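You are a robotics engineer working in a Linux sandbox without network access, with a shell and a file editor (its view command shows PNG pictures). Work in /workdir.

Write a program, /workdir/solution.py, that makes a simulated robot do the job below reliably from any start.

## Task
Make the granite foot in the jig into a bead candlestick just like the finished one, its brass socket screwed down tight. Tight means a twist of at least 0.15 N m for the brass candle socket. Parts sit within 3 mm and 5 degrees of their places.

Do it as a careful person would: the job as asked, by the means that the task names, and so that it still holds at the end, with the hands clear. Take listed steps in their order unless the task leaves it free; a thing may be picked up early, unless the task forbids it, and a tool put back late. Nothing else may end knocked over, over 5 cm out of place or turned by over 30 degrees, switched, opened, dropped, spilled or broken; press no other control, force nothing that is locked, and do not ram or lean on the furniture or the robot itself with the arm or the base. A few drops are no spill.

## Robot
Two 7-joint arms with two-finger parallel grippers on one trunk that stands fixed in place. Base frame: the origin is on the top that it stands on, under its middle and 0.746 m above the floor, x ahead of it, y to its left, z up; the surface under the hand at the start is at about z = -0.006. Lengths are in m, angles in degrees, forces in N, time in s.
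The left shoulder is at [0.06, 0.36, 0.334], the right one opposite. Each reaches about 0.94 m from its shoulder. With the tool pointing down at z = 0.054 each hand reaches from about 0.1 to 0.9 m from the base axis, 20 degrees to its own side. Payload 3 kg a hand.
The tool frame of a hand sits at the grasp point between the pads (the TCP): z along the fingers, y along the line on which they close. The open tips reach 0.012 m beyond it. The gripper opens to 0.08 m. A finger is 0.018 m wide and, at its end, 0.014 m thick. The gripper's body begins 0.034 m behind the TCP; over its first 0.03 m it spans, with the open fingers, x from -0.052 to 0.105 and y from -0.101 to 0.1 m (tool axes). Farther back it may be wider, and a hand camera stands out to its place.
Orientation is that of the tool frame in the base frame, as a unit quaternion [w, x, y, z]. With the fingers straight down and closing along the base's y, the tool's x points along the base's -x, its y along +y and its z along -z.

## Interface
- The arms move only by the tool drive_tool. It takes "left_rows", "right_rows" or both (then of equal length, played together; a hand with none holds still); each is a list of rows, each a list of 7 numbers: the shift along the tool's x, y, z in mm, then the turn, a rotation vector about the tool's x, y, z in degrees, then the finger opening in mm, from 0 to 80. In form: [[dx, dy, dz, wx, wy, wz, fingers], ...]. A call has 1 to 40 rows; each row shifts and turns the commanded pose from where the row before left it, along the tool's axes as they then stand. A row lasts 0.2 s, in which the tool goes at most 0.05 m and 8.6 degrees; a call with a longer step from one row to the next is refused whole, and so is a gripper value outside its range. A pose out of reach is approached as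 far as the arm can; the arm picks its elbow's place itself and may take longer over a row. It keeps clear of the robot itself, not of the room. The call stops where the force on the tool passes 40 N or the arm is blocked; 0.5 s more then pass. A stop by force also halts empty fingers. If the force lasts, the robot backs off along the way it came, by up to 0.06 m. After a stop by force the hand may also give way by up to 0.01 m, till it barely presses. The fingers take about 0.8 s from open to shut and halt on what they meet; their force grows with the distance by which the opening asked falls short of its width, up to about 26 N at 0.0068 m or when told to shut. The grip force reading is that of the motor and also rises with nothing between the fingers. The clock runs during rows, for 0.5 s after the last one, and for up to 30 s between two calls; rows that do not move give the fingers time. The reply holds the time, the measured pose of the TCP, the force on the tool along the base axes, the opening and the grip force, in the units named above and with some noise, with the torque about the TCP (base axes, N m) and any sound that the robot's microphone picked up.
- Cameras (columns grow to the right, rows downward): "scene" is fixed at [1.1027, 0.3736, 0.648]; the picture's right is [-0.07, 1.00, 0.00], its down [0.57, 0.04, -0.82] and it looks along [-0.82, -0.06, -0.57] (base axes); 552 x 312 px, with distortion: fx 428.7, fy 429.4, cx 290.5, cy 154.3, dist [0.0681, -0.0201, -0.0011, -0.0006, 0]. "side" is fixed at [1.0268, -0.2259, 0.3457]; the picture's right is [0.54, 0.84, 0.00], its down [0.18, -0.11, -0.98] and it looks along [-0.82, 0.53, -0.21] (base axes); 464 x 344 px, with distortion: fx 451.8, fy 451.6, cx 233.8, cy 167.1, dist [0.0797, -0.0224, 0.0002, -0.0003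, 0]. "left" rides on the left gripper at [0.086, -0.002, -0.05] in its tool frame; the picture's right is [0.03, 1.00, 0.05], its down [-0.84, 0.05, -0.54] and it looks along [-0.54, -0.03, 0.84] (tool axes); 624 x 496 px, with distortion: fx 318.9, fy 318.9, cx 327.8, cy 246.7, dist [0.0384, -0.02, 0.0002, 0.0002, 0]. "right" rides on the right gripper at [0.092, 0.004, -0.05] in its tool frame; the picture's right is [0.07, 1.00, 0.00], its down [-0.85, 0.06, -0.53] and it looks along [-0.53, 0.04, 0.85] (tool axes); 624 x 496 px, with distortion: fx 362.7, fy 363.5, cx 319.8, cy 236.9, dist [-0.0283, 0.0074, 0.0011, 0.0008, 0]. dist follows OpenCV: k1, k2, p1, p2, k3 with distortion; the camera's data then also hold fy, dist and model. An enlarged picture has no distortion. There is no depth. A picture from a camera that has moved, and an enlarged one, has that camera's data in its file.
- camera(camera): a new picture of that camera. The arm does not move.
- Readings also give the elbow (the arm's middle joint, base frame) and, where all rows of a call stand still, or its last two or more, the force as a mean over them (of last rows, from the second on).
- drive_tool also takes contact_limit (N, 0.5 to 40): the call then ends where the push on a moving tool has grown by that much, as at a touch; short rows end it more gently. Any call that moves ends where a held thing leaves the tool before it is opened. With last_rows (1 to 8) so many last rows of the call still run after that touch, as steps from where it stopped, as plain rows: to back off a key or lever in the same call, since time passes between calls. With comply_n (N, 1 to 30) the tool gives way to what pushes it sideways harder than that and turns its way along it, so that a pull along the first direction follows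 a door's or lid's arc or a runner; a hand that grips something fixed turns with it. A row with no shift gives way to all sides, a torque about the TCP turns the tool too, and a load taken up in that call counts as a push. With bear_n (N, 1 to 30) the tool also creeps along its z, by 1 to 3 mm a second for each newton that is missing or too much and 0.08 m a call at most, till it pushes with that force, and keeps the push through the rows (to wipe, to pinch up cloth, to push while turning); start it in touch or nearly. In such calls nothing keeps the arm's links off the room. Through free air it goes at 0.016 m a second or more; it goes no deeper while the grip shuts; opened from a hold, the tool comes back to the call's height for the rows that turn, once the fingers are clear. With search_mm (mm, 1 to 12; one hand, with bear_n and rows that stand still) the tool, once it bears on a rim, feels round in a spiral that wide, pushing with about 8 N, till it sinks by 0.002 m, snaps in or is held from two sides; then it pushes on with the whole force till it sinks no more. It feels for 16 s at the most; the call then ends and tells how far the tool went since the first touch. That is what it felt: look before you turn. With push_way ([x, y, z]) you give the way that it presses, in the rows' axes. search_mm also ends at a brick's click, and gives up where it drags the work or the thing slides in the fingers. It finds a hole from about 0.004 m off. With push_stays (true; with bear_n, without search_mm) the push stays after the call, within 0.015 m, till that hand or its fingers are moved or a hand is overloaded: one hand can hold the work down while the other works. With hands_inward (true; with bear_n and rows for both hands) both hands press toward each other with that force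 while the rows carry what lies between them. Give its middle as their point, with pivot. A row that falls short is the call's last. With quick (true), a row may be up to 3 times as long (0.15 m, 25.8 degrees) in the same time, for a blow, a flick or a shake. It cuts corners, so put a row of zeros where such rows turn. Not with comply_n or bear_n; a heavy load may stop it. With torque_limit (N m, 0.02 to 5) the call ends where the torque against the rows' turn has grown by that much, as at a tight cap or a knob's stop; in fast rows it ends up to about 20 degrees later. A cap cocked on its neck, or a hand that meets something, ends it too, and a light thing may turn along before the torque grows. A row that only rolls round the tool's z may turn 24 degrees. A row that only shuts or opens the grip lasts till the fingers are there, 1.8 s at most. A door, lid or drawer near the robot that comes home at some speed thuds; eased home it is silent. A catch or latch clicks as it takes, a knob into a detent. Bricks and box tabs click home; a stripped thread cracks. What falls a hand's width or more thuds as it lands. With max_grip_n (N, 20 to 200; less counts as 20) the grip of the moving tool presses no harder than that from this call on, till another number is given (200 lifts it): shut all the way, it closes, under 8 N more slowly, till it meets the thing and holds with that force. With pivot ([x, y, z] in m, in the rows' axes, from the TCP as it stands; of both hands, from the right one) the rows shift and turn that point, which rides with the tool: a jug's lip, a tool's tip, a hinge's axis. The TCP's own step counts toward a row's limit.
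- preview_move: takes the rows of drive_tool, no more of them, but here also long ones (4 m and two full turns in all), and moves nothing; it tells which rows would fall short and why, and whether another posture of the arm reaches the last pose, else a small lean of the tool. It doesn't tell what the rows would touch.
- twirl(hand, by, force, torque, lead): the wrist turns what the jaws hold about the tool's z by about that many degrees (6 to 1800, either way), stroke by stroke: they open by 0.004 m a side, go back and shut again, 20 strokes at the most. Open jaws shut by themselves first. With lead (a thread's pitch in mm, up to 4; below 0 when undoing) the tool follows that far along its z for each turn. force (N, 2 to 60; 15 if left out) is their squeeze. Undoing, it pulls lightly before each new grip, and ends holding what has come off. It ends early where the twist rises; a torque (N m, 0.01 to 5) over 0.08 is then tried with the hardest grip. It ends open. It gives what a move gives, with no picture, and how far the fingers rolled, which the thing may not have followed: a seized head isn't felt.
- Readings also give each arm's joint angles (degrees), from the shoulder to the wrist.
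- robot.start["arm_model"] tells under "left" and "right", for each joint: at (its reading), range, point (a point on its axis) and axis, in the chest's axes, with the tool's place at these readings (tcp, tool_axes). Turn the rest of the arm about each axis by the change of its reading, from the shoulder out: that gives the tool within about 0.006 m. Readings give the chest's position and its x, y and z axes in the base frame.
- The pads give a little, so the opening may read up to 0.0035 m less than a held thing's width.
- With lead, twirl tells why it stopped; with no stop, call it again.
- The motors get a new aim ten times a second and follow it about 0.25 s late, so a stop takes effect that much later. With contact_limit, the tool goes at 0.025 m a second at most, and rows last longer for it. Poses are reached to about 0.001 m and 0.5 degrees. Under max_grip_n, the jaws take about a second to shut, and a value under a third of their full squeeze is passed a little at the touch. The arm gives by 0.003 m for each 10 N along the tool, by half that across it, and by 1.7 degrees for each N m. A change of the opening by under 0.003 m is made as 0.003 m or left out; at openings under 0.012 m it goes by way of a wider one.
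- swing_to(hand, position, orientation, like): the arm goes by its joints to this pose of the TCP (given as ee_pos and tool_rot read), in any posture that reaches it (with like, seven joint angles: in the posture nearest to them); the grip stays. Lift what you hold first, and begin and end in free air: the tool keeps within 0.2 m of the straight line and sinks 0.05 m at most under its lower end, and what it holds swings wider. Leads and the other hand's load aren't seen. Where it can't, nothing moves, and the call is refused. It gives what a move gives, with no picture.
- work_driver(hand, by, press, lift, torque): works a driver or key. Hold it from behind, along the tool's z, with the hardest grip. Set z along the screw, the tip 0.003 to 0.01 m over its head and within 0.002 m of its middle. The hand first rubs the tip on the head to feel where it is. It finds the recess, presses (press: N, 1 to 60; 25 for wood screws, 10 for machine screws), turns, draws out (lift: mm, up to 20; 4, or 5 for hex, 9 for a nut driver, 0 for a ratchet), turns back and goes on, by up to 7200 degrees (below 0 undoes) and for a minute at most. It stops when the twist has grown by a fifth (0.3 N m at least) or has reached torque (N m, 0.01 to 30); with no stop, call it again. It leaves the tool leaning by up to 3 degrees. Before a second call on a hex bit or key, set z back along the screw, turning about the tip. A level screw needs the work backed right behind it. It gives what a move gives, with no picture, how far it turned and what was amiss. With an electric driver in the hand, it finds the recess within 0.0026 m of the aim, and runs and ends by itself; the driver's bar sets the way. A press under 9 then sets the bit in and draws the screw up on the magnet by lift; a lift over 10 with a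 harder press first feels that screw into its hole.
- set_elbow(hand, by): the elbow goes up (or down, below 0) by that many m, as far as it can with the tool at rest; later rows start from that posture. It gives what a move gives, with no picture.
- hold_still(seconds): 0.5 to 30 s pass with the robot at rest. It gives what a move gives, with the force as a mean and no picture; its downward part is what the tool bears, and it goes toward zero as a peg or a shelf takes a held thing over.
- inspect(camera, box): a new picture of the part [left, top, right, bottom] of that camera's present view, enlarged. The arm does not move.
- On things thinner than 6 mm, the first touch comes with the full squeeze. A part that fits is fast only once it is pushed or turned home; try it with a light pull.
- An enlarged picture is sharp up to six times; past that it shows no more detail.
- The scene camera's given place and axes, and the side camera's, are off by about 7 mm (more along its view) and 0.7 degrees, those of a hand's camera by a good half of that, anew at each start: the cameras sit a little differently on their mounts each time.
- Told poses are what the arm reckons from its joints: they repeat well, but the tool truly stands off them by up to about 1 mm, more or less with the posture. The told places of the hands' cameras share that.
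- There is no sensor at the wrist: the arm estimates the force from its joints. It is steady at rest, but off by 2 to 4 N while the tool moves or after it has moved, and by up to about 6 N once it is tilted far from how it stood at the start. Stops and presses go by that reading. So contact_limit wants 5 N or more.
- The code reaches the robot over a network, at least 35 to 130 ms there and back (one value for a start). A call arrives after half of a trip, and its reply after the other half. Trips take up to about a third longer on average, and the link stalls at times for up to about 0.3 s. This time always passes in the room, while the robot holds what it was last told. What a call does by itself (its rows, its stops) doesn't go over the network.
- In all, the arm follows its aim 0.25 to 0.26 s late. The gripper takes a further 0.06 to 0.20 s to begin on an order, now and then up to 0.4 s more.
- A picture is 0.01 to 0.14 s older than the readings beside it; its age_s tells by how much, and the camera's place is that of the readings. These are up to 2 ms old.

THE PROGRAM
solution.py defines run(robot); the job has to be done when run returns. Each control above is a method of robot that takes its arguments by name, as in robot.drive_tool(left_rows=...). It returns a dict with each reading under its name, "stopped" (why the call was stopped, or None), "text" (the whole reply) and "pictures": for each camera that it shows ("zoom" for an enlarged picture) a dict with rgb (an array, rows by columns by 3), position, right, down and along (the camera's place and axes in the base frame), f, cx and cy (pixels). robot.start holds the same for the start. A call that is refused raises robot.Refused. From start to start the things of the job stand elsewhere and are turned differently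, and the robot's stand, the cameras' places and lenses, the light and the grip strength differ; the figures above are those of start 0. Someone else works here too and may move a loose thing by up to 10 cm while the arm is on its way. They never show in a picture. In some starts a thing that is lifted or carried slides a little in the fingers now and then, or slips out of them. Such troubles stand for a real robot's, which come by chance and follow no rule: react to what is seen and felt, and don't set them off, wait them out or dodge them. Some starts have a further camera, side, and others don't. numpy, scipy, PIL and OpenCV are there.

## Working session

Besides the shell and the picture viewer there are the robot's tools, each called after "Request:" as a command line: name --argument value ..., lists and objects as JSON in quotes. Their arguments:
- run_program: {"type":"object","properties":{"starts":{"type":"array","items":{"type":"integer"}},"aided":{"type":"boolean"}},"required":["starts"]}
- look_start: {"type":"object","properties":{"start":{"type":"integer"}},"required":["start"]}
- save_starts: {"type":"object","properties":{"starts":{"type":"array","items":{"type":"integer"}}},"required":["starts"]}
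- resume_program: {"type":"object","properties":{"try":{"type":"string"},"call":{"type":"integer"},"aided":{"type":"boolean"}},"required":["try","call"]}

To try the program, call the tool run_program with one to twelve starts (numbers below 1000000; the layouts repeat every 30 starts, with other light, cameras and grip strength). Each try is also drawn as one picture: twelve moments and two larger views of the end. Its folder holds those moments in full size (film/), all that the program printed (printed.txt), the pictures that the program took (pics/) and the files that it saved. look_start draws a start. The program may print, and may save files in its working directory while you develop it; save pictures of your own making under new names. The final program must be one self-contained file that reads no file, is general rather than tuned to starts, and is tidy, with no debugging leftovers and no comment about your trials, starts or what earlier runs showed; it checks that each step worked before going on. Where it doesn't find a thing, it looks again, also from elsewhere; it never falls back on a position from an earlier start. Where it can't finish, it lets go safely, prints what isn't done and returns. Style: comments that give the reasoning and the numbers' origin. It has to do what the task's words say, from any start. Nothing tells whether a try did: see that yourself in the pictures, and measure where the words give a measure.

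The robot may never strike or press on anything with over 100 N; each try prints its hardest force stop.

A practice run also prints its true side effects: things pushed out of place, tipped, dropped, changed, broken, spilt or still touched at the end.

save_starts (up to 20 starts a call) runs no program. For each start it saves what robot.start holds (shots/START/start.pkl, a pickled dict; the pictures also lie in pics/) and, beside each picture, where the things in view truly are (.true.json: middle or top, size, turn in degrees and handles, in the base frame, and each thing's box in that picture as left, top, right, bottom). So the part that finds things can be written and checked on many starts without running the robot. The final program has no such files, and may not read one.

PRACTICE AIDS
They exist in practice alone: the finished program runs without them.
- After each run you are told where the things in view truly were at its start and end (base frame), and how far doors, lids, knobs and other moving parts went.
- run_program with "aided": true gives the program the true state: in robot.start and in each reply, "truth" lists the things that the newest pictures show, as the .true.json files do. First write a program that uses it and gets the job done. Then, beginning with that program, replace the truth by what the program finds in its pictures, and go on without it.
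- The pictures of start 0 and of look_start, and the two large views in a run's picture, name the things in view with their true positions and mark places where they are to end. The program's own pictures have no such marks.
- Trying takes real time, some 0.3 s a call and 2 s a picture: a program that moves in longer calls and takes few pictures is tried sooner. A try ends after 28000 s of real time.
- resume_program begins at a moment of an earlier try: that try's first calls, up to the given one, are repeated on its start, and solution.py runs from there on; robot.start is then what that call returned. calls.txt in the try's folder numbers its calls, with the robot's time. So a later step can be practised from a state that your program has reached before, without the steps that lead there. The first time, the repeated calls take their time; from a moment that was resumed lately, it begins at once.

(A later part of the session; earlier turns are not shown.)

```bash
cd /workdir && cat src/40_rig.py src/50_bench.py
```

```text
# ---------------------------------------------------------------------------
# Driving the robot
# ---------------------------------------------------------------------------

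OPEN = 0.08
GRIP_N = 20             # the lightest grip there is; it holds every part
TOUCH_N = 7             # just over the error of the force reading on a moving arm
RESTING = np.array([-110, -20, 0, 125, 0, 75, -45.0])   # hand high up, behind its own side
LOOK_DOWN = 33          # the tool's tilt at which its camera looks straight down

# Edges of one finger pad that its camera sees, as (x, y beyond the pad's face, z) in mm.
PAD_EDGES = MM * np.array([
    [(8.7, 9.3, -4.4), (8.7, 9.3, 7.0)], [(8.7, 0.8, -5.4), (8.7, 8.3, -5.4)], [(8.7, -0.2, -4.9), (8.7, -0.2, 0.6)],
    [(8.2, -0.2, -5.4), (3.3, -0.2, -5.4)], [(-8.2, -0.2, -5.4), (-3.3, -0.2, -5.4)],
    [(-8.7, 0.3, -5.4), (-8.7, 6.8, -5.4)], [(7.3, 0.8, 11.0), (7.3, 8.3, 11.0)], [(8.2, -0.2, 1.1), (3.3, -0.2, 1.1)],
    [(8.2, -0.2, 5.7), (3.3, -0.2, 5.7)], [(-8.7, -0.2, -4.9), (-8.7, -0.2, 0.6)]])


def cover_fingers(view, position, rotation, width):
    pad = grid_points([-9.2, 9.2], [-0.7, 14.5], [-6, 11.3])
    shank = np.vstack([grid_points([-9.2, 9.2], [9, 16], [-5]), grid_points([-11, 11], [6, 28], [-34])])
    for corners, side in itertools.product((pad, shank), (-1, 1)):
        view.cover(position + (corners * MM + [0, width / 2, 0]) * [1, side, 1] @ rotation.T)


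@dataclass
class Option:
    """One way to do a step: the arm swings to the first pose and goes on through the others by rows."""
    room: Surroundings
    poses: list
    cost: float = 0.0
    detail: object = None
    joints: np.ndarray = None

    @property
    def hand(self):
        return self.room.hand


def strain(hand, joints):
    """Cost of postures near a joint's end, near a singularity or twisted out of the usual."""
    near_end = np.maximum(1 - np.minimum(joints - JOINT_LOW, JOINT_HIGH - joints) / 20, 0)
    weakest = np.linalg.svd(jacobians(link_frames(hand, joints)), compute_uv=False)[:, -1]
    return (4 * (near_end ** 2).sum(1) + 4 * np.maximum(1 - weakest / 0.07, 0) ** 2
            + (np.abs(joints[:, 2]) + 0.5 * np.abs(joints[:, 4])) / 120)


def tightness(gap):
    return 4 * np.maximum(1 - gap / 0.015, 0) ** 2


class Rig:
    """The robot with its newest readings, its cameras' corrections and safe moves."""

    def __init__(self, robot):
        self.robot = robot
        self.reading = robot.start
        self.opening = {hand: OPEN for hand in HANDS}
        self.mount_error = {hand: np.zeros(6) for hand in HANDS}
        self.rng = np.random.default_rng(0)
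        self.mounted = {}       # each hand's camera in its tool frame
        for hand in HANDS:
            position, rotation = self.pose(hand)
            view = self.mounted[hand] = View(robot.camera(camera=hand)["pictures"][hand])
            view.eye, view.axes = (view.eye - position) @ rotation, view.axes @ rotation

    def pose(self, hand):
        w, x, y, z = self.reading[f"{hand}_tool_rot"]
        return np.array(self.reading[f"{hand}_ee_pos"], float), Rotation.from_quat([x, y, z, w]).as_matrix()

    def joints(self, hand):
        return np.array(self.reading[f"{hand}_joint angles"], float)

    def width(self, hand):
        return self.reading[f"{hand}_width"]

    def holds(self, hand):
        return self.width(hand) > 0.008 and self.reading[f"{hand}_gripper_force"] > GRIP_N / 4

    def call(self, control, **arguments):
        """Run a control that moves the robot. Returns why it was stopped, or None."""
        holding = [hand for hand in HANDS if self.holds(hand)]
        try:
            self.reading = getattr(self.robot, control)(**arguments)
        except self.robot.Refused as refusal:
            raise Setback(f"{control} was refused: {refusal}") from None
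        if any(self.opening[hand] == 0 and not self.holds(hand) for hand in holding):
            raise Slipped
        return self.reading["stopped"]

    # Straight moves

    def rows(self, hand, poses, speed):
        rows = []
        position, rotation = self.pose(hand)
        for goal, goal_rotation in poses:
            twist = Rotation.from_matrix(rotation.T @ goal_rotation).as_rotvec(degrees=True)
            count = int(max(np.linalg.norm(goal - position) / (0.2 * speed), np.linalg.norm(twist) / 8)) + 1
            for _ in range(count):
                rows.append([*(goal - position) @ rotation / count / MM, *twist / count, self.opening[hand] / MM])
                rotation = rotation @ Rotation.from_rotvec(twist / count, degrees=True).as_matrix()
            position = goal
        return {f"{hand}_rows": np.array(rows).tolist()}

    def would_reach(self, hand, poses):
        return "fall short" not in self.robot.preview_move(**self.rows(hand, poses, 0.1))["text"]

    def move(self, hand, position, rotation, speed=0.08):
        """A straight move through free air."""
        if stopped := self.call("drive_tool", **self.rows(hand, [(position, rotation)], speed)):
            raise Setback(f"the {hand} hand was stopped: {stopped}")
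        if np.linalg.norm(self.pose(hand)[0] - position) > 4 * MM:
            raise Setback(f"the {hand} hand fell short of its aim")

    def feel(self, hand, position, rotation, force=TOUCH_N):
        """A slow straight move that ends at a touch. Returns the distance that was left."""
        self.call("drive_tool", contact_limit=force, **self.rows(hand, [(position, rotation)], 0.025))
        return np.linalg.norm(self.pose(hand)[0] - position)

    def roll_to(self, hand, position, rotation):
        """Roll about the fingers' own direction, for which rows may be three times as long."""
        now, turned = self.pose(hand)
        roll = Rotation.from_matrix(turned.T @ rotation).as_rotvec(degrees=True)[2]
        count = int(abs(roll) / 23) + 1
        self.call("drive_tool", **{f"{hand}_rows": [[0, 0, 0, 0, 0, roll / count, self.opening[hand] / MM]] * count})
        self.move(hand, position, rotation)

    def fingers(self, hand, opening):
        self.opening[hand] = min(opening, OPEN)
        self.call("drive_tool", max_grip_n=GRIP_N, **{f"{hand}_rows": [[0] * 6 + [float(self.opening[hand] / MM)]] * 2})

    # Swings

    def workable(self, options, afresh=False):
        """The options that the arm can follow without touching anything, best first, with their postures.
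        The way from the present posture counts too, unless the options are weighed afresh for later."""
        queue = []
        for index, option in enumerate(options):
            joints = postures_for(option.hand, *option.poses[0])
            if len(joints):
                way = np.linalg.norm((joints - self.joints(option.hand)) * JOINT_WEIGHT, axis=1)
                costs = option.cost + strain(option.hand, joints) + (0 if afresh else way / 150)
                queue.append((costs.min(), index, option, joints, costs))
        heapq.heapify(queue)
        while queue:        # the dear checks only add cost, so they can wait till an option is in front
            cost, index, option, joints, costs = heapq.heappop(queue)
            if costs is None:
                yield Option(option.room, option.poses, cost, option.detail, joints)
                continue
            gaps = option.room.hand_gap(option.poses)
            if gaps.min() < 2 * MM or gaps[0] < 8 * MM:
                continue
            order = np.argsort(costs)[::2]
            order = order[option.room.link_gap(joints[order]) > 2 * MM][:12]
            if not len(order):
                continue
            track, through = follow(option.hand, joints[order], option.poses)
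            link_gaps = option.room.link_gap(track.reshape(-1, 7)).reshape(len(order), -1).min(1)
            costs = (costs[order] + tightness(gaps.min()) + tightness(link_gaps)
                     + np.maximum(strain(option.hand, track[:, -1]) - strain(option.hand, track[:, 0]), 0))
            costs[~through | (link_gaps < 2 * MM)] = np.inf
            if np.isfinite(costs.min()):
                heapq.heappush(queue, (costs.min(), index, option, joints[order[costs.argmin()]], None))

    def travel(self, room, goal):
        way = find_way(room, self.joints(room.hand), goal, self.rng)
        for first, last in zip(way, way[1:]):
            self.swing(room.hand, first, last)

    def swing(self, hand, first, last):
        """swing_to picks a way of its own where the plain one bows or dips much, so long legs are halved."""
        frames = link_frames(hand, np.linspace(first, last, 9))[:, 6]
        path = frames[:, :3, 3]
        if (np.abs(last - first).max() > 100 or path[:, 2].min() < path[[0, -1], 2].min() - 0.02
                or np.linalg.norm(path - np.linspace(path[0], path[-1], 9), axis=1).max() > 0.1):
            self.swing(hand, first, (first + last) / 2)
            self.swing(hand, (first + last) / 2, last)
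            return
        quaternion = np.roll(Rotation.from_matrix(frames[-1, :3, :3]).as_quat(), 1)
        if stopped := self.call("swing_to", hand=hand, position=path[-1].tolist(),
                                orientation=quaternion.tolist(), like=last.tolist()):
            raise Setback(f"the {hand} arm was stopped on its way: {stopped}")

    # Pictures

    def enlarged(self, hand, low, high):
        """Only enlarged pictures are used: they are sharper and truer in colour than plain ones."""
        box = [int(value) for value in (*low, *high)]
        view = View(self.robot.inspect(camera=hand, box=box)["pictures"]["zoom"], self.mount_error[hand])
        cover_fingers(view, *self.pose(hand), self.width(hand))
        return view

    def close_up(self, hand, point, reach):
        """An enlarged picture of what lies within reach of a point."""
        position, rotation = self.pose(hand)
        camera, point = self.mounted[hand], (point - position) @ rotation
        corners = camera.project(point + reach * np.vstack([camera.axes, -camera.axes]))
        share = np.clip((np.ptp(corners, axis=0) / camera.size).max(), 1 / 6, 0.9)      # sharp up to six times
        low = np.clip(camera.project(point) - share * camera.size / 2, 0, (1 - share) * camera.size)
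        return self.enlarged(hand, low, low + share * camera.size)

    def quarters(self, hand):
        """The whole field of view as four overlapping enlargements."""
        size = self.mounted[hand].size
        return [self.enlarged(hand, corner * size, (corner + 0.56) * size)
                for corner in np.array(list(itertools.product((0, 0.44), repeat=2)))]

    def viewpoint(self, hand, target, distance, yaw, tilt):
        """The pose with this yaw and tilt whose camera has the target in the middle of its picture."""
        camera, rotation = self.mounted[hand], tool_rotation(yaw, tilt)
        return target - rotation @ (camera.eye + distance * camera.axes[2]), rotation

    def calibrate(self, hand, before, after):
        """The told pose of a hand camera is off by more than a bead's bore forgives.

        The finger pads, at known places close by, show how it is shifted. How it is tilted
        shows far off: before and after are pictures from one place with the hand turned round."""
        edges = {}
        for opening in (0.024, 0.05, OPEN):
            self.fingers(hand, opening)
            position, rotation = self.pose(hand)
            for side in (-1, 1):
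                lines = position + (PAD_EDGES + [0, self.width(hand) / 2, 0]) * [1, side, 1] @ rotation.T
                edges[self.close_up(hand, lines[1].mean(0), 0.018)] = (
                    np.linspace(lines[:, 0], lines[:, 1], 8).reshape(-1, 3),
                    np.tile(unit(lines[:, 1] - lines[:, 0]), (8, 1)))

        def fit_pads(first):
            def place(x, points, view):
                shift, rotation = (first + x)[:3], Rotation.from_rotvec((first + x)[3:]).as_matrix()
                return view.eye + ((points - view.eye) @ view.axes.T - shift) @ rotation @ view.axes

            x, found = fit_edges(edges, lambda x, view: edges[view], place,
                                 [4 * MM] * 3 + [1e-8, 1e-8, 0.01], narrowing(0.6 * MM, 0.06 * MM))
            return first + x, found

        shifts = grid_points(*[np.arange(-7, 7.1, step) * MM for step in (0.5, 0.5, 1.4)])
        scores = sum(agreement(view, view.project(points - (shifts @ view.axes)[:, None]),
                               outline_in(view, points, tangents)[1], 3.0).mean(1)
                     for view, (points, tangents) in edges.items())
        error, found = max((fit_pads(np.r_[shift, 0, 0, 0]) for shift in shifts[np.argsort(-scores)[:12:3]]),
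                           key=lambda fit: fit[1])
        marks = [(pair, common_features(*pair)) for pair in itertools.product(before, after)]
        if found < SEEN or sum(pixels.shape[1] for _, pixels in marks) < 20:
            raise Setback(f"the {hand} camera shows too little to be checked")

        def tilted(tilt):
            """The error with this tilt, taken about the pads so that they stay where they are seen."""
            return error + np.r_[np.cross([*tilt, 0], self.mounted[hand].axes @ self.mounted[hand].eye), tilt, 0]

        def mismatch(tilt):
            for view in before + after:
                view.correct(tilted(tilt))
            return np.vstack([a.on_level(pixels[0], 0) - b.on_level(pixels[1], 0) for (a, b), pixels in marks]).ravel()

        tilt = least_squares(mismatch, [0, 0], loss="soft_l1", f_scale=0.3 * MM, gtol=None).x
        self.mount_error[hand] = fit_pads(tilted(tilt))[0]


# ---------------------------------------------------------------------------
# The bench: what stands where, and looking to find out
# ---------------------------------------------------------------------------

SURVEY_HEIGHT = 0.56    # from here a hand camera shows about a metre of the table
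WORK_RADIUS = 0.5       # round the jig; the job's things stand within it, other jobs' beyond
NO_BALLS = np.zeros((0, 4))
ANY_PART = np.array([(0, 0, 0.0045, 0.031)])    # a ball round whichever part is between the pads


def other(hand):
    return HANDS[hand == "left"]


class Bench:
    def __init__(self, rig):
        self.rig = rig
        scene = View(rig.robot.start["pictures"]["scene"])
        aim = scene.on_level(scene.middle, 0)       # the scene camera is aimed roughly at the work
        self.middle = np.clip(aim, [0.25, -0.55, 0], [0.45, 0.55, 0])
        self.seen_radius = -1.0     # nothing is surveyed yet, so the arms stay high
        self.table = 0.0
        self.scale = 1.0
        self.post = None            # the collar and rod of the foot in the jig
        self.jig_yaw = 0.0
        self.sample = None          # the pan and socket of the finished candlestick
        self.loose = {}             # parts on the table, as last seen
        self.clutter = NO_BALLS     # other things near the part last looked for
        self.stack = []             # parts on the rod
< truncated lines 291-296 >
...* 2, yaw=self.jig_yaw)

    def candlestick_blocks(self):
        if self.seen_radius < 0:
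            return []
        foot, sample = self.post.at(0), self.sample
        slab, cleat = SLAB_HALF * self.scale, CLEAT_REACH * self.scale
        blocks = [Block(foot, foot[2], half=(slab, slab), yaw=self.jig_yaw),
                  *(Block(foot, foot[2] - 0.005, half=(cleat, 0.7 * slab), yaw=self.jig_yaw + more) for more in (0, 90)),
                  Block(foot, self.post.at(1)[2], THREAD.radius),
                  Block(sample.middle, self.table + 0.025, 0.055), Block(sample.middle, sample.at(1)[2] + 0.005, 0.023),
                  Block(sample.middle, sample.middle[2], 0.036, bottom=sample.at(0)[2] - 0.005)]
        return blocks + [self.block_round(body) for body in self.stack]

    @staticmethod
    def block_round(body):
        upright = abs(body.axis[2]) > 0.95
        half_height = body.height / 2 if upright else body.radius
        top, bottom = body.middle[2] + half_height, body.middle[2] - half_height
        if upright:
            return Block(body.middle, top, body.radius, bottom=bottom)
        yaw = np.degrees(np.arctan2(body.axis[1], body.axis[0]))
        return Block(body.middle, top, 0.004, (body.height / 2 - 0.003, body.radius - 0.004), yaw, bottom)

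    def blocks(self, without=None):
        if self.seen_radius < 0:
            return []
        parts = [self.block_round(body) for name, body in self.loose.items() if name != without]
        return self.candlestick_blocks() + [self.plate()] + parts

    def room(self, hand, tool=None, without=None, clutter=NO_BALLS, other_joints=RESTING):
        """The surroundings of one arm; as a rule the other one rests meanwhile."""
        frames = link_frames(other(hand), other_joints)
        links = LINK_BALLS[other(hand)] + [np.array([(0, 0, -0.07, 0.125)])]
        balls = np.vstack([TRUNK_BALLS, clutter, *(carried(frames[:, i], link)[0] for i, link in enumerate(links))])
        return Surroundings(hand, hand_balls(OPEN) if tool is None else tool, self.blocks(without),
                            balls, self.table, self.middle, self.seen_radius)

    def travel(self, hand, joints):
        tool = np.vstack([hand_balls(self.rig.width(hand)), ANY_PART if self.rig.holds(hand) else NO_BALLS])
        self.rig.travel(self.room(hand, tool, other_joints=self.rig.joints(other(hand))), joints)

    def rest(self, hand):
        if np.abs(self.rig.joints(hand) - RESTING).max() > 15:
            self.travel(hand, RESTING)

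    def go(self, options, purpose):
        """Swing to the first pose of the best option that turns out to be reachable."""
        reason = "no posture is clear"
        for option in itertools.islice(self.rig.workable(options), 8):
            try:
                self.rest(other(option.hand))
                self.travel(option.hand, option.joints)
                if len(option.poses) == 1 or self.rig.would_reach(option.hand, option.poses[1:]):
                    return option
                reason = "the arm would fall short"
            except Setback as setback:
                reason = setback
        raise Setback(f"could not get into place to {purpose}: {reason}")

    # Looking

    def look_down(self, point, height, hands=HANDS, yaws=range(0, 360, 30), leeway=(0, 0.08, 0.16, 0.3)):
        """Put a camera over a point, or as near as it gets. Returns the hand and its yaw."""
        rooms = [self.room(hand) for hand in hands]
        for away in leeway:
            places = [at_height(point + away * heading(way), 0) for way in range(0, 360 if away else 1, 60)]
            options = [Option(room, [self.rig.viewpoint(room.hand, place, height, yaw, LOOK_DOWN)],
                              self.sight_cost(point, place + height * UP), yaw)
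                       for room in rooms for place in places for yaw in yaws]
            with contextlib.suppress(Setback):
                option = self.go(options, "look down")
                return option.hand, option.detail
        raise Setback("no camera gets over the place to be looked at")

    def from_two_sides(self, point, distance, slope=45, yaws=range(0, 360, 15)):
        """Aim a camera down this slope at a point from one side, then from another. Yields the hand each time.
        A little chance in the choice makes a second try look from elsewhere."""
        for _ in range(2):
            options = []
            for room, yaw, further in itertools.product(map(self.room, HANDS), yaws, (0, 0.08, 0.18)):
                pose = self.rig.viewpoint(room.hand, point, distance + further, yaw, LOOK_DOWN - 90 + slope)
                options.append(Option(room, [pose], 12 * further + self.sight_cost(point, pose[0]) + self.rig.rng.random(), yaw))
            option = self.go(options, "look from the side")
            yield option.hand
            yaws = [option.detail + side * more for side in (-1, 1) for more in range(60, 136, 15)]

    def sight_cost(self, point, eye):
        """High where the trunk or the sample stands in the line of sight."""
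        line = np.array(ball_row(point + 0.06 * unit(eye - point), eye, 0.025, 15))
        blocks = TRUNK_BLOCKS + [block for block in self.candlestick_blocks() if apart(block.middle, point) > 0.03]
        return 10 * (min(ball_gap(line, TRUNK_BALLS), *(block.gap(line).min() for block in blocks)) < 0)

    def lookouts(self):
        """Places to look down from, nearest to the work first; together they show all that is in reach."""
        places = [*grid_points([0.2, 0.55], np.arange(-0.7, 0.71, 0.35), [0]),
                  *grid_points([-0.1], [-0.65, -0.18, 0.18, 0.65], [0])]
        return sorted(places, key=lambda place: apart(place, self.middle))

    # The first survey

    def check_cameras(self):
        """Calibrate both hand cameras over the work. Returns the pictures taken for it."""
        for hand in HANDS:
            position, rotation = self.rig.pose(hand)
            self.rig.move(hand, at_height(position, max(position[2], 0.33)), rotation)
        views = []
        for hand in sorted(HANDS, key=lambda hand: -apart(SHOULDER[hand], self.middle)):
            for share in (0, 0.3, 0.6, 1):      # failing that, ever nearer to where this arm works at ease
                point = self.middle + share * (SHOULDER[hand] * [1, 0.5, 0] + [0.35, 0, 0] - self.middle)
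                with contextlib.suppress(Setback):
                    _, yaw = self.look_down(point, SURVEY_HEIGHT, [hand], leeway=[0])
                    before = self.rig.quarters(hand)
                    self.look_down(point, SURVEY_HEIGHT, [hand], range(yaw + 120, yaw + 241, 30), leeway=[0])
                    after = self.rig.quarters(hand)
                    self.rig.calibrate(hand, before, after)
                    views += before + after
                    break
            else:
                raise Setback(f"the {hand} camera could not be checked")
        return views

    def find_candlesticks(self, views):
        """Find the bare foot and the finished candlestick; both stand on speckled slabs."""
        tried = []
        for lookout in self.lookouts():
            for place in granite_places(views):
                known = [body.middle for body in (self.post, self.sample) if body]
                if (len(known) < 2 and all(apart(place, p) > 0.08 for p in known)
                        and sum(apart(place, p) < 0.04 for p in tried) < 2):
                    tried.append(place)
                    with contextlib.suppress(Setback):
                        self.examine(place)
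            if self.post and self.sample:
                self.middle, self.seen_radius = self.post.middle, WORK_RADIUS
                return
            views = self.rig.quarters(self.look_down(lookout, SURVEY_HEIGHT)[0])
        raise Setback("did not find " + ("the finished candlestick" if self.post else "the foot in its jig"))

    def examine(self, place):
        """See whether a slab carries a bare rod, or a pan and a socket. The sample may be stouter or slimmer."""
        base, top = at_height(place, PLATE_HEIGHT + SLAB_HEIGHT), at_height(place, PAN_LEVEL + 0.014)
        low, high = zip(*[[self.rig.close_up(hand, point, 0.055) for point in (base, top)]
                          for hand in self.from_two_sides((base + top) / 2, 0.4)])
        crowns = [Body("sample", CROWN.stretched(factor), top, UP, 1.0) for factor in (0.91, 1, 1.1)]
        crown, finished = locate(high, crowns, 2 * MM, shifts_within(2 * MM, 0.028, 0.022), 8, grow=0.05)
        post, bare = locate_post(low, high, base, 0.026)
        if bare > max(finished, SEEN):
            self.post = post
        elif finished > SEEN:
            self.sample = crown

    def measure_foot(self):
        """From close by, the heights of collar and rod tip give the parts' scale and the table's height."""
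        base, tip = self.post.at(0), self.post.at(1)
        low, high, wide = zip(*[[self.rig.close_up(hand, *aim) for aim in ((base, 0.025), (tip, 0.025), (base, 0.09))]
                                for hand in self.from_two_sides(self.post.middle, 0.24)])
        post, found = locate_post(low, high, base, 0.008)
        if found < SEEN:
            raise Setback("the rod and its collar are not seen clearly")
        self.post, self.scale = post, post.scale
        self.table = post.at(0)[2] - (SLAB_HEIGHT + PLATE_HEIGHT) * post.scale
        squares = (at_height(post.middle, self.plate().top), PLATE_HALF), (post.at(0), SLAB_HALF)
        self.jig_yaw = max(range(0, 90, 2), key=lambda yaw: sum(
            support(wide, lambda view: square_outline(middle, half * post.scale, yaw), np.zeros((1, 3)), 3 * MM)[0]
            for middle, half in squares))

    def read_candlestick(self, crown, level):
        """From low down, so that the pan does not hide the top bead."""
        middle = at_height(crown.middle, level + 0.09)
        views = [self.rig.close_up(hand, middle, 0.075) for hand in self.from_two_sides(middle, 0.28, slope=27)]
        return read_beads(views, crown, level)

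    # Loose parts

    def level_at(self, point):
        """Height of what a loose part lies on: the table or, if it rolled there, the jig's plate."""
        plate = self.plate()
        return plate.top if plate.gap(np.array([*at_height(point, self.table), 0])) < 0 else self.table

    def scan(self, hand, wanted, needed):
        """Look from above for the wanted part, and keep track of the others.
        Returns whether the needed share of its outline was found, and the pictures."""
        views, seen = self.rig.quarters(hand), False
        for view, block in itertools.product(views, self.candlestick_blocks() + TRUNK_BLOCKS):
            view.cover(block.corners())
        for name in SHAPES:
            known = self.loose.get(name)
            below = known and apart(known.middle, views[0].eye) < 0.25
            if name != wanted and (known and not below or name in [body.name for body in self.stack]):
                continue
            roughs = self.candidates(views, name)
            if below and name != wanted and any(apart(rough.middle, known.middle) < 0.01 for rough in roughs):
                body, found = known, SURE
            else:
                body, found = self.best_confirmed(hand, [known] * bool(below) + roughs[:5 if name == wanted else 2])
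            if found >= (needed if name == wanted else SURE):
                self.loose[name], seen = body, seen or name == wanted
                for view in views:      # so that it is not taken for another part as well
                    view.cover(body.outline(view)[0])
        return seen, views

    def best_confirmed(self, hand, roughs):
        best = None, 0.0
        for rough in roughs:
            best = max(best, self.confirm(hand, rough), key=lambda fit: fit[1])
            if best[1] > SURE + 0.05:
                break
        return best

    def candidates(self, views, name):
        """Rough poses that a part may have in pictures from above, likeliest first."""
        rated = []
        for view in views:
            for pixel in likely_pixels(view, name, self.scale):
                level = self.level_at(view.on_level(pixel, self.table + 0.015))
                guesses = list(resting_poses(name, self.scale, view, pixel, level, 20))
                score, body = next(matches([view], guesses, 1.5 * MM, shifts_within(1.5 * MM, 0.009)))
                rated.append((score * colour_match([view], body), body.middle, body))
        return [body for score, _, body in well_apart(rated, 0.02) if score > 0.12]

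    def confirm(self, hand, rough):
        """A part's exact pose from a close-up, and the share of its outline found; none if the colour is wrong."""
        view = self.rig.close_up(hand, rough.middle, max(rough.radius, rough.height / 2) + 0.016)
        guesses = resting_poses(rough.name, self.scale, view, view.project(rough.middle), self.level_at(rough.middle), 10)
        body, found = locate([view], list(guesses), MM, shifts_within(MM, 0.012), 8, shift=(5, 5, 0), lean=3, grow=0.005)
        in_sight = view.shows(body.outline(view)[0]).mean()
        return body, found * min(in_sight / 0.8, 1) * (colour_match([view], body) > 0.4)

    def find(self, name):
        """Look for a part from straight above where it was last seen, then all round the work.
        A doubtful match will do only when a whole round has shown no clear one."""
        places = [None] * (name in self.loose) + [self.middle] + self.lookouts()
        for needed, place in itertools.product((SURE, SEEN), places):
            with contextlib.suppress(Setback):
                if place is None or self.scan(self.look_down(place, SURVEY_HEIGHT)[0], name, needed)[0]:
                    seen, views = self.scan(self.look_down(self.loose[name].middle, 0.41)[0], name, needed)
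                    if seen or place is not None:
                        body = self.loose[name]
                        self.seen_radius = max(self.seen_radius, apart(body.middle, self.middle) + 0.2)
                        self.note_clutter(views, body.middle)
                        return body
        raise Setback(f"did not find the {name} part")

    def note_clutter(self, views, middle):
        """Whatever near a part is darker than shade, or greener than wood as the sample's sign is,
        may be in the hand's way."""
        cells = at_height(middle, self.table + 0.015) + shifts_within(0.01, 0.18)
        odd = np.zeros(len(cells), bool)
        for view in views:
            for block in self.blocks() + BASE_PLATES:
                view.cover(replace(block, radius=block.radius + 0.008).corners())
            shown = view.shows(cells)
            red, green, blue = view.colours(cells[shown]).T + 5
            odd[shown] |= (red < 0.85 * green) | (red + green + blue < 0.35 * np.percentile(view.rgb.sum(2), 25))
        self.clutter = np.column_stack([cells[odd] + 0.012 * UP, np.zeros(odd.sum())])
```

```bash
cd /workdir && cat src/60_job.py
```

```text
# ---------------------------------------------------------------------------
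# The job
# ---------------------------------------------------------------------------

PAD_MIDDLE = np.array([0.001, 0, 0.0045])   # in the tool frame; a part held here stays in the camera's view
GRIP_SHARE = {"blue": 0.7, "pan": 0.9, "socket": 0.7}   # height of the widest place, if not half way
FINGER_ROOM = 0.012     # opening beyond a part's width
HOVER = 0.065           # over a grip: clear of all loose things, with the part in the camera's view
ROD_PASSES = 38         # from this tilt on, the rod passes the hand's body and a bead can be lowered far
SOCKET_SINKS = 4 * MM   # over the rod's tip, before its thread bites
TRIES = 12              # for each part
PITCH = 0.8             # mm, an M5 thread
TIGHT = 0.25            # N m: well over the 0.15 asked, and under what the pads can hold


def line(first, last, rotation):
    """Poses along a straight way, near enough together for the clearance checks."""
    count = int(np.linalg.norm(last - first) / 0.02) + 2
    return [(position, rotation) for position in np.linspace(first, last, count)]


def tool_with(held):
    """Balls round the hand as it lets go of this part."""
    return hand_balls((held.height if abs(held.axis[1]) > 0.7 else 2 * held.radius) + FINGER_ROOM)


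def rotation_for(axis, goal, yaw):
    """The tool rotation with this yaw that turns an axis in its frame to goal (up, or along the yaw)."""
    tilt = np.degrees(np.arctan2(axis[0], -axis[2]) + np.arctan2(goal @ heading(yaw), goal[2]))
    rotation = tool_rotation(yaw, tilt)
    return Rotation.align_vectors(goal, rotation @ axis)[0].as_matrix() @ rotation


class Builder:
    def __init__(self, robot):
        self.rig = Rig(robot)
        self.bench = Bench(self.rig)
        self.hand = None        # the hand at work
        self.held = None        # the part in it, in its tool frame
        self.gripped_with = None    # the tool's rotation when it was picked up
        self.way_up = {}        # -1 for a bead that the sample has upside down
        self.way_out = None     # the height at which that hand is free to swing again

    def enter(self, options, purpose):
        option = self.bench.go(options, purpose)
        self.hand, self.way_out = option.hand, option.poses[0][0][2]
        return option

    def leave(self):
        """Straight up, the way the hand came."""
        if self.way_out is not None:
            position, rotation = self.rig.pose(self.hand)
            height, self.way_out = max(self.way_out, position[2]), None
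            self.rig.move(self.hand, at_height(position, height), rotation, speed=0.05)

    def release(self):
        self.held = None
        self.rig.fingers(self.hand, self.rig.width(self.hand) + FINGER_ROOM)

    # Picking up

    def grip_options(self, body, clutter):
        """Ways to grip a lying or standing part. Each is priced with the way onto the rod that it allows;
        one that allows none only serves to fetch the part to a better place."""
        bench = self.bench
        lie = np.degrees(np.arctan2(body.axis[1], body.axis[0]))
        yaws = np.arange(0, 360, 15) if abs(body.axis[2]) > 0.95 else lie + np.arange(0, 360, 90)
        rooms, onward, options = {}, {}, []
        for hand, tilt, yaw, higher in itertools.product(HANDS, (45, ROD_PASSES, 25, 12, 0, -12, -24), yaws, (0, 4 * MM, 8 * MM)):
            rotation = tool_rotation(yaw, tilt)
            by_ends = abs(body.axis @ rotation[:, 1]) > 0.5
            if by_ends and abs(body.axis[2]) > 0.3:
                continue
            widest = body.at(0.5 if by_ends else GRIP_SHARE.get(body.name, 0.5))
            position = widest - rotation @ PAD_MIDDLE
            tips = np.abs(rotation[2]) @ [0.009, 0, 0.012]
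            position[2] = max(position[2], bench.level_at(body.middle) + tips + 1.5 * MM) + higher
            if position[2] - tips > widest[2] - 2.5 * MM:
                continue
            held = self.top_outward(body.within(position, rotation))
            key = hand, *held.axis.round(1)
            if key not in onward:
                best = None if by_ends else next(self.rig.workable(self.rod_options(hand, held, 30), afresh=True), None)
                onward[key] = best.cost if best else None
            opening = (body.height if by_ends else 2 * body.radius) + FINGER_ROOM
            if (hand, opening) not in rooms:
                rooms[hand, opening] = bench.room(hand, hand_balls(opening), body.name, clutter)
            direct = onward[key] is not None
            cost = (onward[key] if direct else 10 + abs(tilt - 12) / 30) + 500 * higher
            options.append(Option(rooms[hand, opening], line(position + HOVER * UP, position, rotation),
                                  cost, (opening, direct)))
        return options

    @staticmethod
    def top_outward(held):
        """A bead that is the same both ways has its top at whichever end is handier."""
        flip = held.name in SAME_BOTH_WAYS and held.axis @ [0.2, 0, -1] < 0
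        return replace(held, axis=-held.axis) if flip else held

    def pick(self, name):
        """Take a part from the table. Returns whether it is held so that it can go onto the rod."""
        rig, bench = self.rig, self.bench
        body = bench.find(name)
        for _ in range(3):
            try:
                option = self.enter(self.grip_options(body, bench.clutter), f"grip the {name} part")
            except Setback:     # what looked like clutter may be mere shade; the touch will tell
                option = self.enter(self.grip_options(body, NO_BALLS), f"grip the {name} part")
            opening, direct = option.detail
            rig.fingers(self.hand, opening)
            planned, (body, found) = body, bench.confirm(self.hand, body)
            if found < SEEN:
                raise Setback(f"the {name} part is no longer where it was seen")
            bench.loose[name] = body
            if apart(body.middle, planned.middle) < 5 * MM and abs(body.axis @ planned.axis) > 0.99:
                break
        else:
            raise Setback(f"the {name} part does not keep still")
        position, rotation = option.poses[-1]
        position = position + at_height(body.middle - planned.middle, 0)
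        rig.move(self.hand, position + 0.05 * UP, rotation)
        if rig.feel(self.hand, position, rotation) > 3 * MM:
            raise Setback(f"the hand touched something on its way down to the {name} part")
        rig.fingers(self.hand, 0)
        if abs(rig.width(self.hand) + 1.5 * MM - (opening - FINGER_ROOM)) > 3.5 * MM:     # the pads give a little
            width = rig.width(self.hand)
            rig.fingers(self.hand, opening)
            raise Setback(f"the fingers shut to {width / MM:.0f} mm, which is not the {name} part's width")
        self.held = self.top_outward(body.within(*rig.pose(self.hand)))
        self.held.middle[1] = 0     # the fingers centre it
        self.gripped_with = rotation
        self.leave()
        return direct

    def look_at_held(self):
        """Parts shift and tip between the pads, so the camera is asked how the part sits now."""
        pose = self.rig.pose(self.hand)
        body = self.held.moved(*pose)
        view = self.rig.close_up(self.hand, body.middle, max(body.radius, body.height / 2) + 0.012)
        pivot = body.at(GRIP_SHARE.get(body.name, 0.5))
        guesses = [replace(body, middle=body.middle - pivot).moved(pivot, turn(pose[1][:, 1], tip))
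                   for tip in range(-40, 41, 8)]
        shifts = grid_points(np.arange(-2, 2.1), np.arange(-10, 10.1), [0]) * MM @ view.axes
        body, found = locate([view], guesses, MM, shifts, 6, shift=(2, 2, 2), lean=4, grow=0.006)
        if found < SEEN:
            raise Setback(f"the {body.name} part is not seen clearly in the hand")
        self.held = body.within(*pose)

    # Putting down

    def free_spots(self):
        """The roomiest places that are surely on the table: those between things that stand on it."""
        bench = self.bench
        blocks = bench.blocks(self.held.name) + TRUNK_BLOCKS + BASE_PLATES
        things = [block.middle[:2] for block in blocks] + [bench.loose[self.held.name].middle[:2]]
        spots = at_height(bench.middle, bench.table) + grid_points(*[np.arange(-0.3, 0.31, 0.03)] * 2, [0])
        spots = spots[Delaunay(things).find_simplex(spots[:, :2]) >= 0]
        balls = np.column_stack([spots, np.zeros(len(spots))])
        room = np.min([block.gap(balls) - 0.4 * min(block.top, 0.2) for block in blocks], 0)
        return [spot for _, spot in well_apart(zip(room, spots), 0.06)[:5]]

    def put_down(self, turn_over=False):
        """Set the part on a free place: as it was picked up or, to turn it over, a quarter turn on."""
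        rig, bench = self.rig, self.bench
        self.look_at_held()
        held, lay = self.held, bench.loose[self.held.name]
        room = bench.room(self.hand, tool_with(held), held.name)
        if turn_over:
            rotations = [rotation_for(held.axis, side * heading(yaw), yaw) for yaw in range(0, 360, 30) for side in (-1, 1)]
        elif abs(lay.axis[2]) > 0.95:
            rotations = [rotation_for(held.axis, lay.axis, yaw) for yaw in range(0, 360, 30)]
        else:
            rotations = [turn(UP, yaw) @ self.gripped_with for yaw in range(0, 360, 30)]
        options = []
        for (rank, spot), rotation in itertools.product(enumerate(self.free_spots()), rotations):
            standing = abs(rotation[2] @ held.axis) > 0.95
            position = spot + (held.height / 2 if standing else held.radius) * UP - rotation @ held.middle
            lowest = (room.tool[:, :3] @ rotation[2] - room.tool[:, 3]).min() + position[2]
            if lowest > bench.table - 2 * MM:
                options.append(Option(room, line(position + HOVER * UP, position, rotation), rank / 2))
        position, rotation = self.enter(options, f"put the {held.name} part down").poses[-1]
        if rig.feel(self.hand, position - MM * UP, rotation) > 6 * MM:
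            raise Setback(f"something is in the way where the {held.name} part was to be put down")
        bench.loose[held.name] = held.moved(*rig.pose(self.hand))
        self.release()
        self.leave()

    # Threading

    def seated(self, name):
        """A part as it will sit on the rod; the socket as it sits before it is screwed down."""
        bench = self.bench
        body = Body(name, SHAPES[name], None, self.way_up.get(name, 1) * UP, bench.scale)
        bottom = bench.post.at(0)[2] + COLLAR.height * bench.scale + sum(below.height for below in bench.stack)
        if name == "socket":
            bottom = bench.post.at(1)[2] - SOCKET_SINKS
        body.middle = at_height(bench.post.middle, bottom + body.height / 2)
        return body

    def onto_tip(self, held, yaw):
        """The tool pose that stands the held part upright with its bore's mouth on the rod's tip."""
        axis = self.way_up.get(held.name, 1) * held.axis
        rotation = rotation_for(axis, UP, yaw)
        return self.bench.post.at(1) - rotation @ (held.middle - axis * held.height / 2), rotation

    def way_down(self, held, pose):
        """How far the part can be lowered from the tip: to its seat, or till the rod nears the hand."""
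        tip = self.bench.post.at(1)
        balls = carried(pose_frames([pose]), tool_with(held))[0]
        over = balls[apart(balls, tip) < balls[:, 3] + THREAD.radius + 2.5 * MM]
        seat = self.seated(held.name)
        return min([tip[2] - seat.middle[2] + seat.height / 2, *(over[:, 2] - over[:, 3] - tip[2] - 4 * MM)])

    def rod_options(self, hand, held, yaw_step=15):
        """Ways onto the rod: two poses from which the camera sees its tip past the part, then over it and down."""
        bench = self.bench
        room = bench.room(hand, tool_with(held), held.name)
        room.blocks = [block for block in room.blocks if block.radius != THREAD.radius]     # way_down minds the rod
        tip, seat, options = bench.post.at(1), self.seated(held.name), []
        for yaw in range(0, 360, yaw_step):
            position, rotation = self.onto_tip(held, yaw)
            depth = self.way_down(held, (position, rotation))
            tilt = np.degrees(np.arctan2(rotation[2, 0], -rotation[2, 2]))
            # Lines of sight 8 to 34 degrees off the fingers' direction are in the picture and pass the part.
            # Within 60 degrees of the vertical they also pass the pan's rim.
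            sight = np.clip(tilt, 8, 34)
            if abs(tilt - sight) <= 60:
                ahead = self.rig.mounted[hand].eye + turn([0, 1, 0], -sight) @ [0, 0, 0.15]
                looks = [tip - rotation @ (ahead + [0, side * 0.025, 0]) for side in (-1, 1)]
                over = position + 0.02 * UP
                poses = [(place, rotation) for place in (*looks, at_height(looks[1], max(looks[1][2], over[2])))]
                fall = tip[2] - depth - (seat.middle[2] - seat.height / 2)
                options.append(Option(room, poses + line(over, position - depth * UP, rotation),
                                      70 * fall + abs(tilt - 25) / 60, yaw))
        return options

    def put_on_rod(self):
        rig, bench, hand, name = self.rig, self.bench, self.hand, self.held.name
        option = self.enter(self.rod_options(hand, self.held), f"put the {name} part on the rod")
        self.way_out = bench.post.at(1)[2] + 0.065      # the finger tips then pass over a socket on the rod
        # The foot has play in its jig and the arm's error changes with its posture,
        # so the tip is sighted anew by the hand that is about to use it.
        thread = Body("thread", THREAD, bench.post.at(1 - THREAD.height / POST.height / 2), UP, bench.scale)
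        views = [rig.close_up(hand, thread.middle, 0.012)]
        rig.move(hand, *option.poses[1])
        views.append(rig.close_up(hand, thread.middle, 0.012))
        thread, found = locate(views, [thread], 0.4 * MM, shifts_within(0.4 * MM, 4 * MM, 1.2 * MM), shift=(3, 3, 0.7), grow=0.05)
        if found < SEEN:
            raise Setback("the rod's tip is not seen clearly")
        off = thread.at(1) - bench.post.at(1)

        self.look_at_held()
        position, rotation = self.onto_tip(self.held, option.detail)
        if angle_between(rotation[:, 2], option.poses[0][1][:, 2]) > 8:
            raise Setback(f"the {name} part has tipped in the fingers")
        depth = self.way_down(self.held, (position, rotation))
        position += off
        rig.move(hand, *option.poses[2])
        rig.move(hand, position + 0.015 * UP, rotation)
        rig.move(hand, position + 0.004 * UP, rotation, speed=0.02)
        sunk = depth + MM - rig.feel(hand, position - (depth + MM) * UP, rotation)
        if sunk < min(0.6 * depth, 6 * MM):
            raise Setback(f"the {name} part stopped {sunk / MM:.1f} mm past the rod's tip")
        self.release()
        self.leave()
        rig.move(hand, at_height(option.poses[1][0], rig.pose(hand)[0][2]), rotation)
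        self.check_seat(name, [hand])

    def check_seat(self, name, hands):
        """Add a part to the stack once it is seen on its seat; if not at once, then from the sides."""
        bench, seat = self.bench, self.seated(name)
        for lookers in (hands, bench.from_two_sides(seat.middle, 0.24)):
            views = [self.rig.close_up(hand, seat.middle, seat.radius + 0.018) for hand in lookers]
            body, found = locate(views, [seat], MM, shifts_within(MM, 2 * MM, 4 * MM), lean=2)
            if (found > SEEN and colour_match(views, body) > 0.35 and apart(body.middle, seat.middle) < 3.5 * MM
                    and abs(body.middle[2] - seat.middle[2]) < 3 * MM):
                bench.loose.pop(name, None)
                bench.stack.append(seat)
                return
        raise Setback(f"the {name} part is not seen on its seat")

    def add(self, name):
        """Get one part onto the rod, starting again from wherever a setback leaves it."""
        failed = 0
        for _ in range(TRIES):
            try:
                self.leave()
                if self.held is None:
                    failed = 0
                    if not self.pick(name):
                        self.put_down(turn_over=self.upside_down(name))
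                        continue
                if failed == 3:     # a fresh grip may do better
                    self.put_down()
                    continue
                self.put_on_rod()
                return
            except Slipped:
                print(f"The {name} part slipped out of the fingers.")
                self.held = None
                self.rig.fingers(self.hand, 0.04)
            except Setback as setback:
                print(f"Setback: {setback}.")
                failed += 1
        raise Setback(f"the {name} part would not go on")

    def upside_down(self, name):
        return name not in SAME_BOTH_WAYS and self.way_up.get(name, 1) * self.bench.loose[name].axis[2] < -0.95

    # Screwing down

    def screw_down(self):
        """Turn the socket from above, in strokes as long as the room round the hand allows."""
        rig, bench = self.rig, self.bench
        socket = bench.stack[-1]
        opening, grip = 2 * socket.radius + 8 * MM, socket.at(1) - 7 * MM * UP
        options = []
        for hand in HANDS:
            room = bench.room(hand, hand_balls(opening + 4 * MM))
            for yaw, stroke in itertools.product(range(0, 360, 15), (150, 90, 45)):
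                poses = line(grip + 0.05 * UP, grip, tool_rotation(yaw, 0))
                poses += [(grip, tool_rotation(yaw - rolled, 0)) for rolled in range(15, stroke + 16, 15)]
                options.append(Option(room, poses, 300 / stroke, stroke))
        option = self.enter(options, "screw the socket down")
        hand, stroke, rotation = self.hand, option.detail, option.poses[0][1]
        rig.fingers(hand, opening)
        views = [rig.close_up(hand, socket.middle, 0.03)]
        seen, found = locate(views, [socket], MM, shifts_within(MM, 4 * MM), shift=(3, 3, 0.5), lean=3, grow=0.005)
        if found < SEEN:
            raise Setback("the socket is not seen on the rod")
        grip = at_height(seen.at(0.1), grip[2])     # a socket that leans is set upright by the grip
        rig.move(hand, grip + 0.025 * UP, rotation)
        if rig.feel(hand, grip, rotation) > 3 * MM:
            raise Setback("the fingers touched the socket on their way down")
        turned, tight = 0, 0
        while tight < 2:    # the first stop may come a little early, so it has to be felt twice
            if turned > 12 * 360:       # the thread is only 15 turns long
                raise Setback("the socket turns without getting tight")
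            stopped = rig.call("twirl", hand=hand, by=stroke, torque=TIGHT, lead=PITCH)
            tight = tight + 1 if stopped and "torque asked" in stopped else 0
            turned += stroke
            rig.roll_to(hand, at_height(grip, max(rig.pose(hand)[0][2], grip[2] - 5 * MM)), rotation)
        self.leave()

    def check_whole(self, beads):
        """Read the new candlestick the way the sample was read."""
        bench = self.bench
        pan = bench.stack[-2]
        crown = Body("crown", CROWN, pan.at(0) + CROWN.height * bench.scale / 2 * UP, UP, bench.scale)
        socket = replace(bench.stack[-1], middle=crown.at(1) - bench.stack[-1].height / 2 * UP)
        pictures = [(self.rig.close_up(hand, bench.post.middle, 0.085), self.rig.close_up(hand, crown.middle, 0.04))
                    for hand in bench.from_two_sides(bench.post.at(0.6), 0.26)]
        whole, top = map(list, zip(*pictures))
        read = read_beads(whole, crown, bench.plate().top)
        if [bead.name for bead in read] != [bead.name for bead in beads]:
            raise Setback("the beads do not look like the sample's")
        seen, found = locate(top, [socket], MM, shifts_within(MM, 2 * MM, 6 * MM), lean=3)
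        if found < SEEN or np.linalg.norm(seen.middle - socket.middle) > 3 * MM or angle_between(seen.axis, UP) > 5:
            raise Setback("the socket is not seen down on the pan")

    def finish(self):
        """Let go safely and take both hands clear."""
        for step in (self.leave, lambda: self.held and self.put_down(), *(partial(self.bench.rest, h) for h in HANDS)):
            with contextlib.suppress(Setback, Slipped):
                step()


def persist(step, *arguments):
    """Try a step up to five times."""
    for _ in range(4):
        try:
            return step(*arguments)
        except Setback as setback:
            print(f"Trying again, because {setback}.")
    return step(*arguments)


def run(robot):
    builder = Builder(robot)
    bench = builder.bench
    undone = ["the beads", "pan", "socket", "tightening"]
    try:
        bench.find_candlesticks(bench.check_cameras())
        persist(bench.measure_foot)
        beads = persist(bench.read_candlestick, bench.sample, bench.table)
        builder.way_up = {bead.name: bead.axis[2] for bead in beads}
        undone[:1] = [bead.name for bead in beads]
        while len(undone) > 1:
            builder.add(undone[0])
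            undone.pop(0)
        builder.screw_down()
        undone = ["the final check"]
        builder.check_whole(beads)
        print("The candlestick is built and its socket is tight.")
    except Setback as setback:
        print(f"Stopped because {setback}. Not done: {', '.join(undone)}.")
    builder.finish()
```

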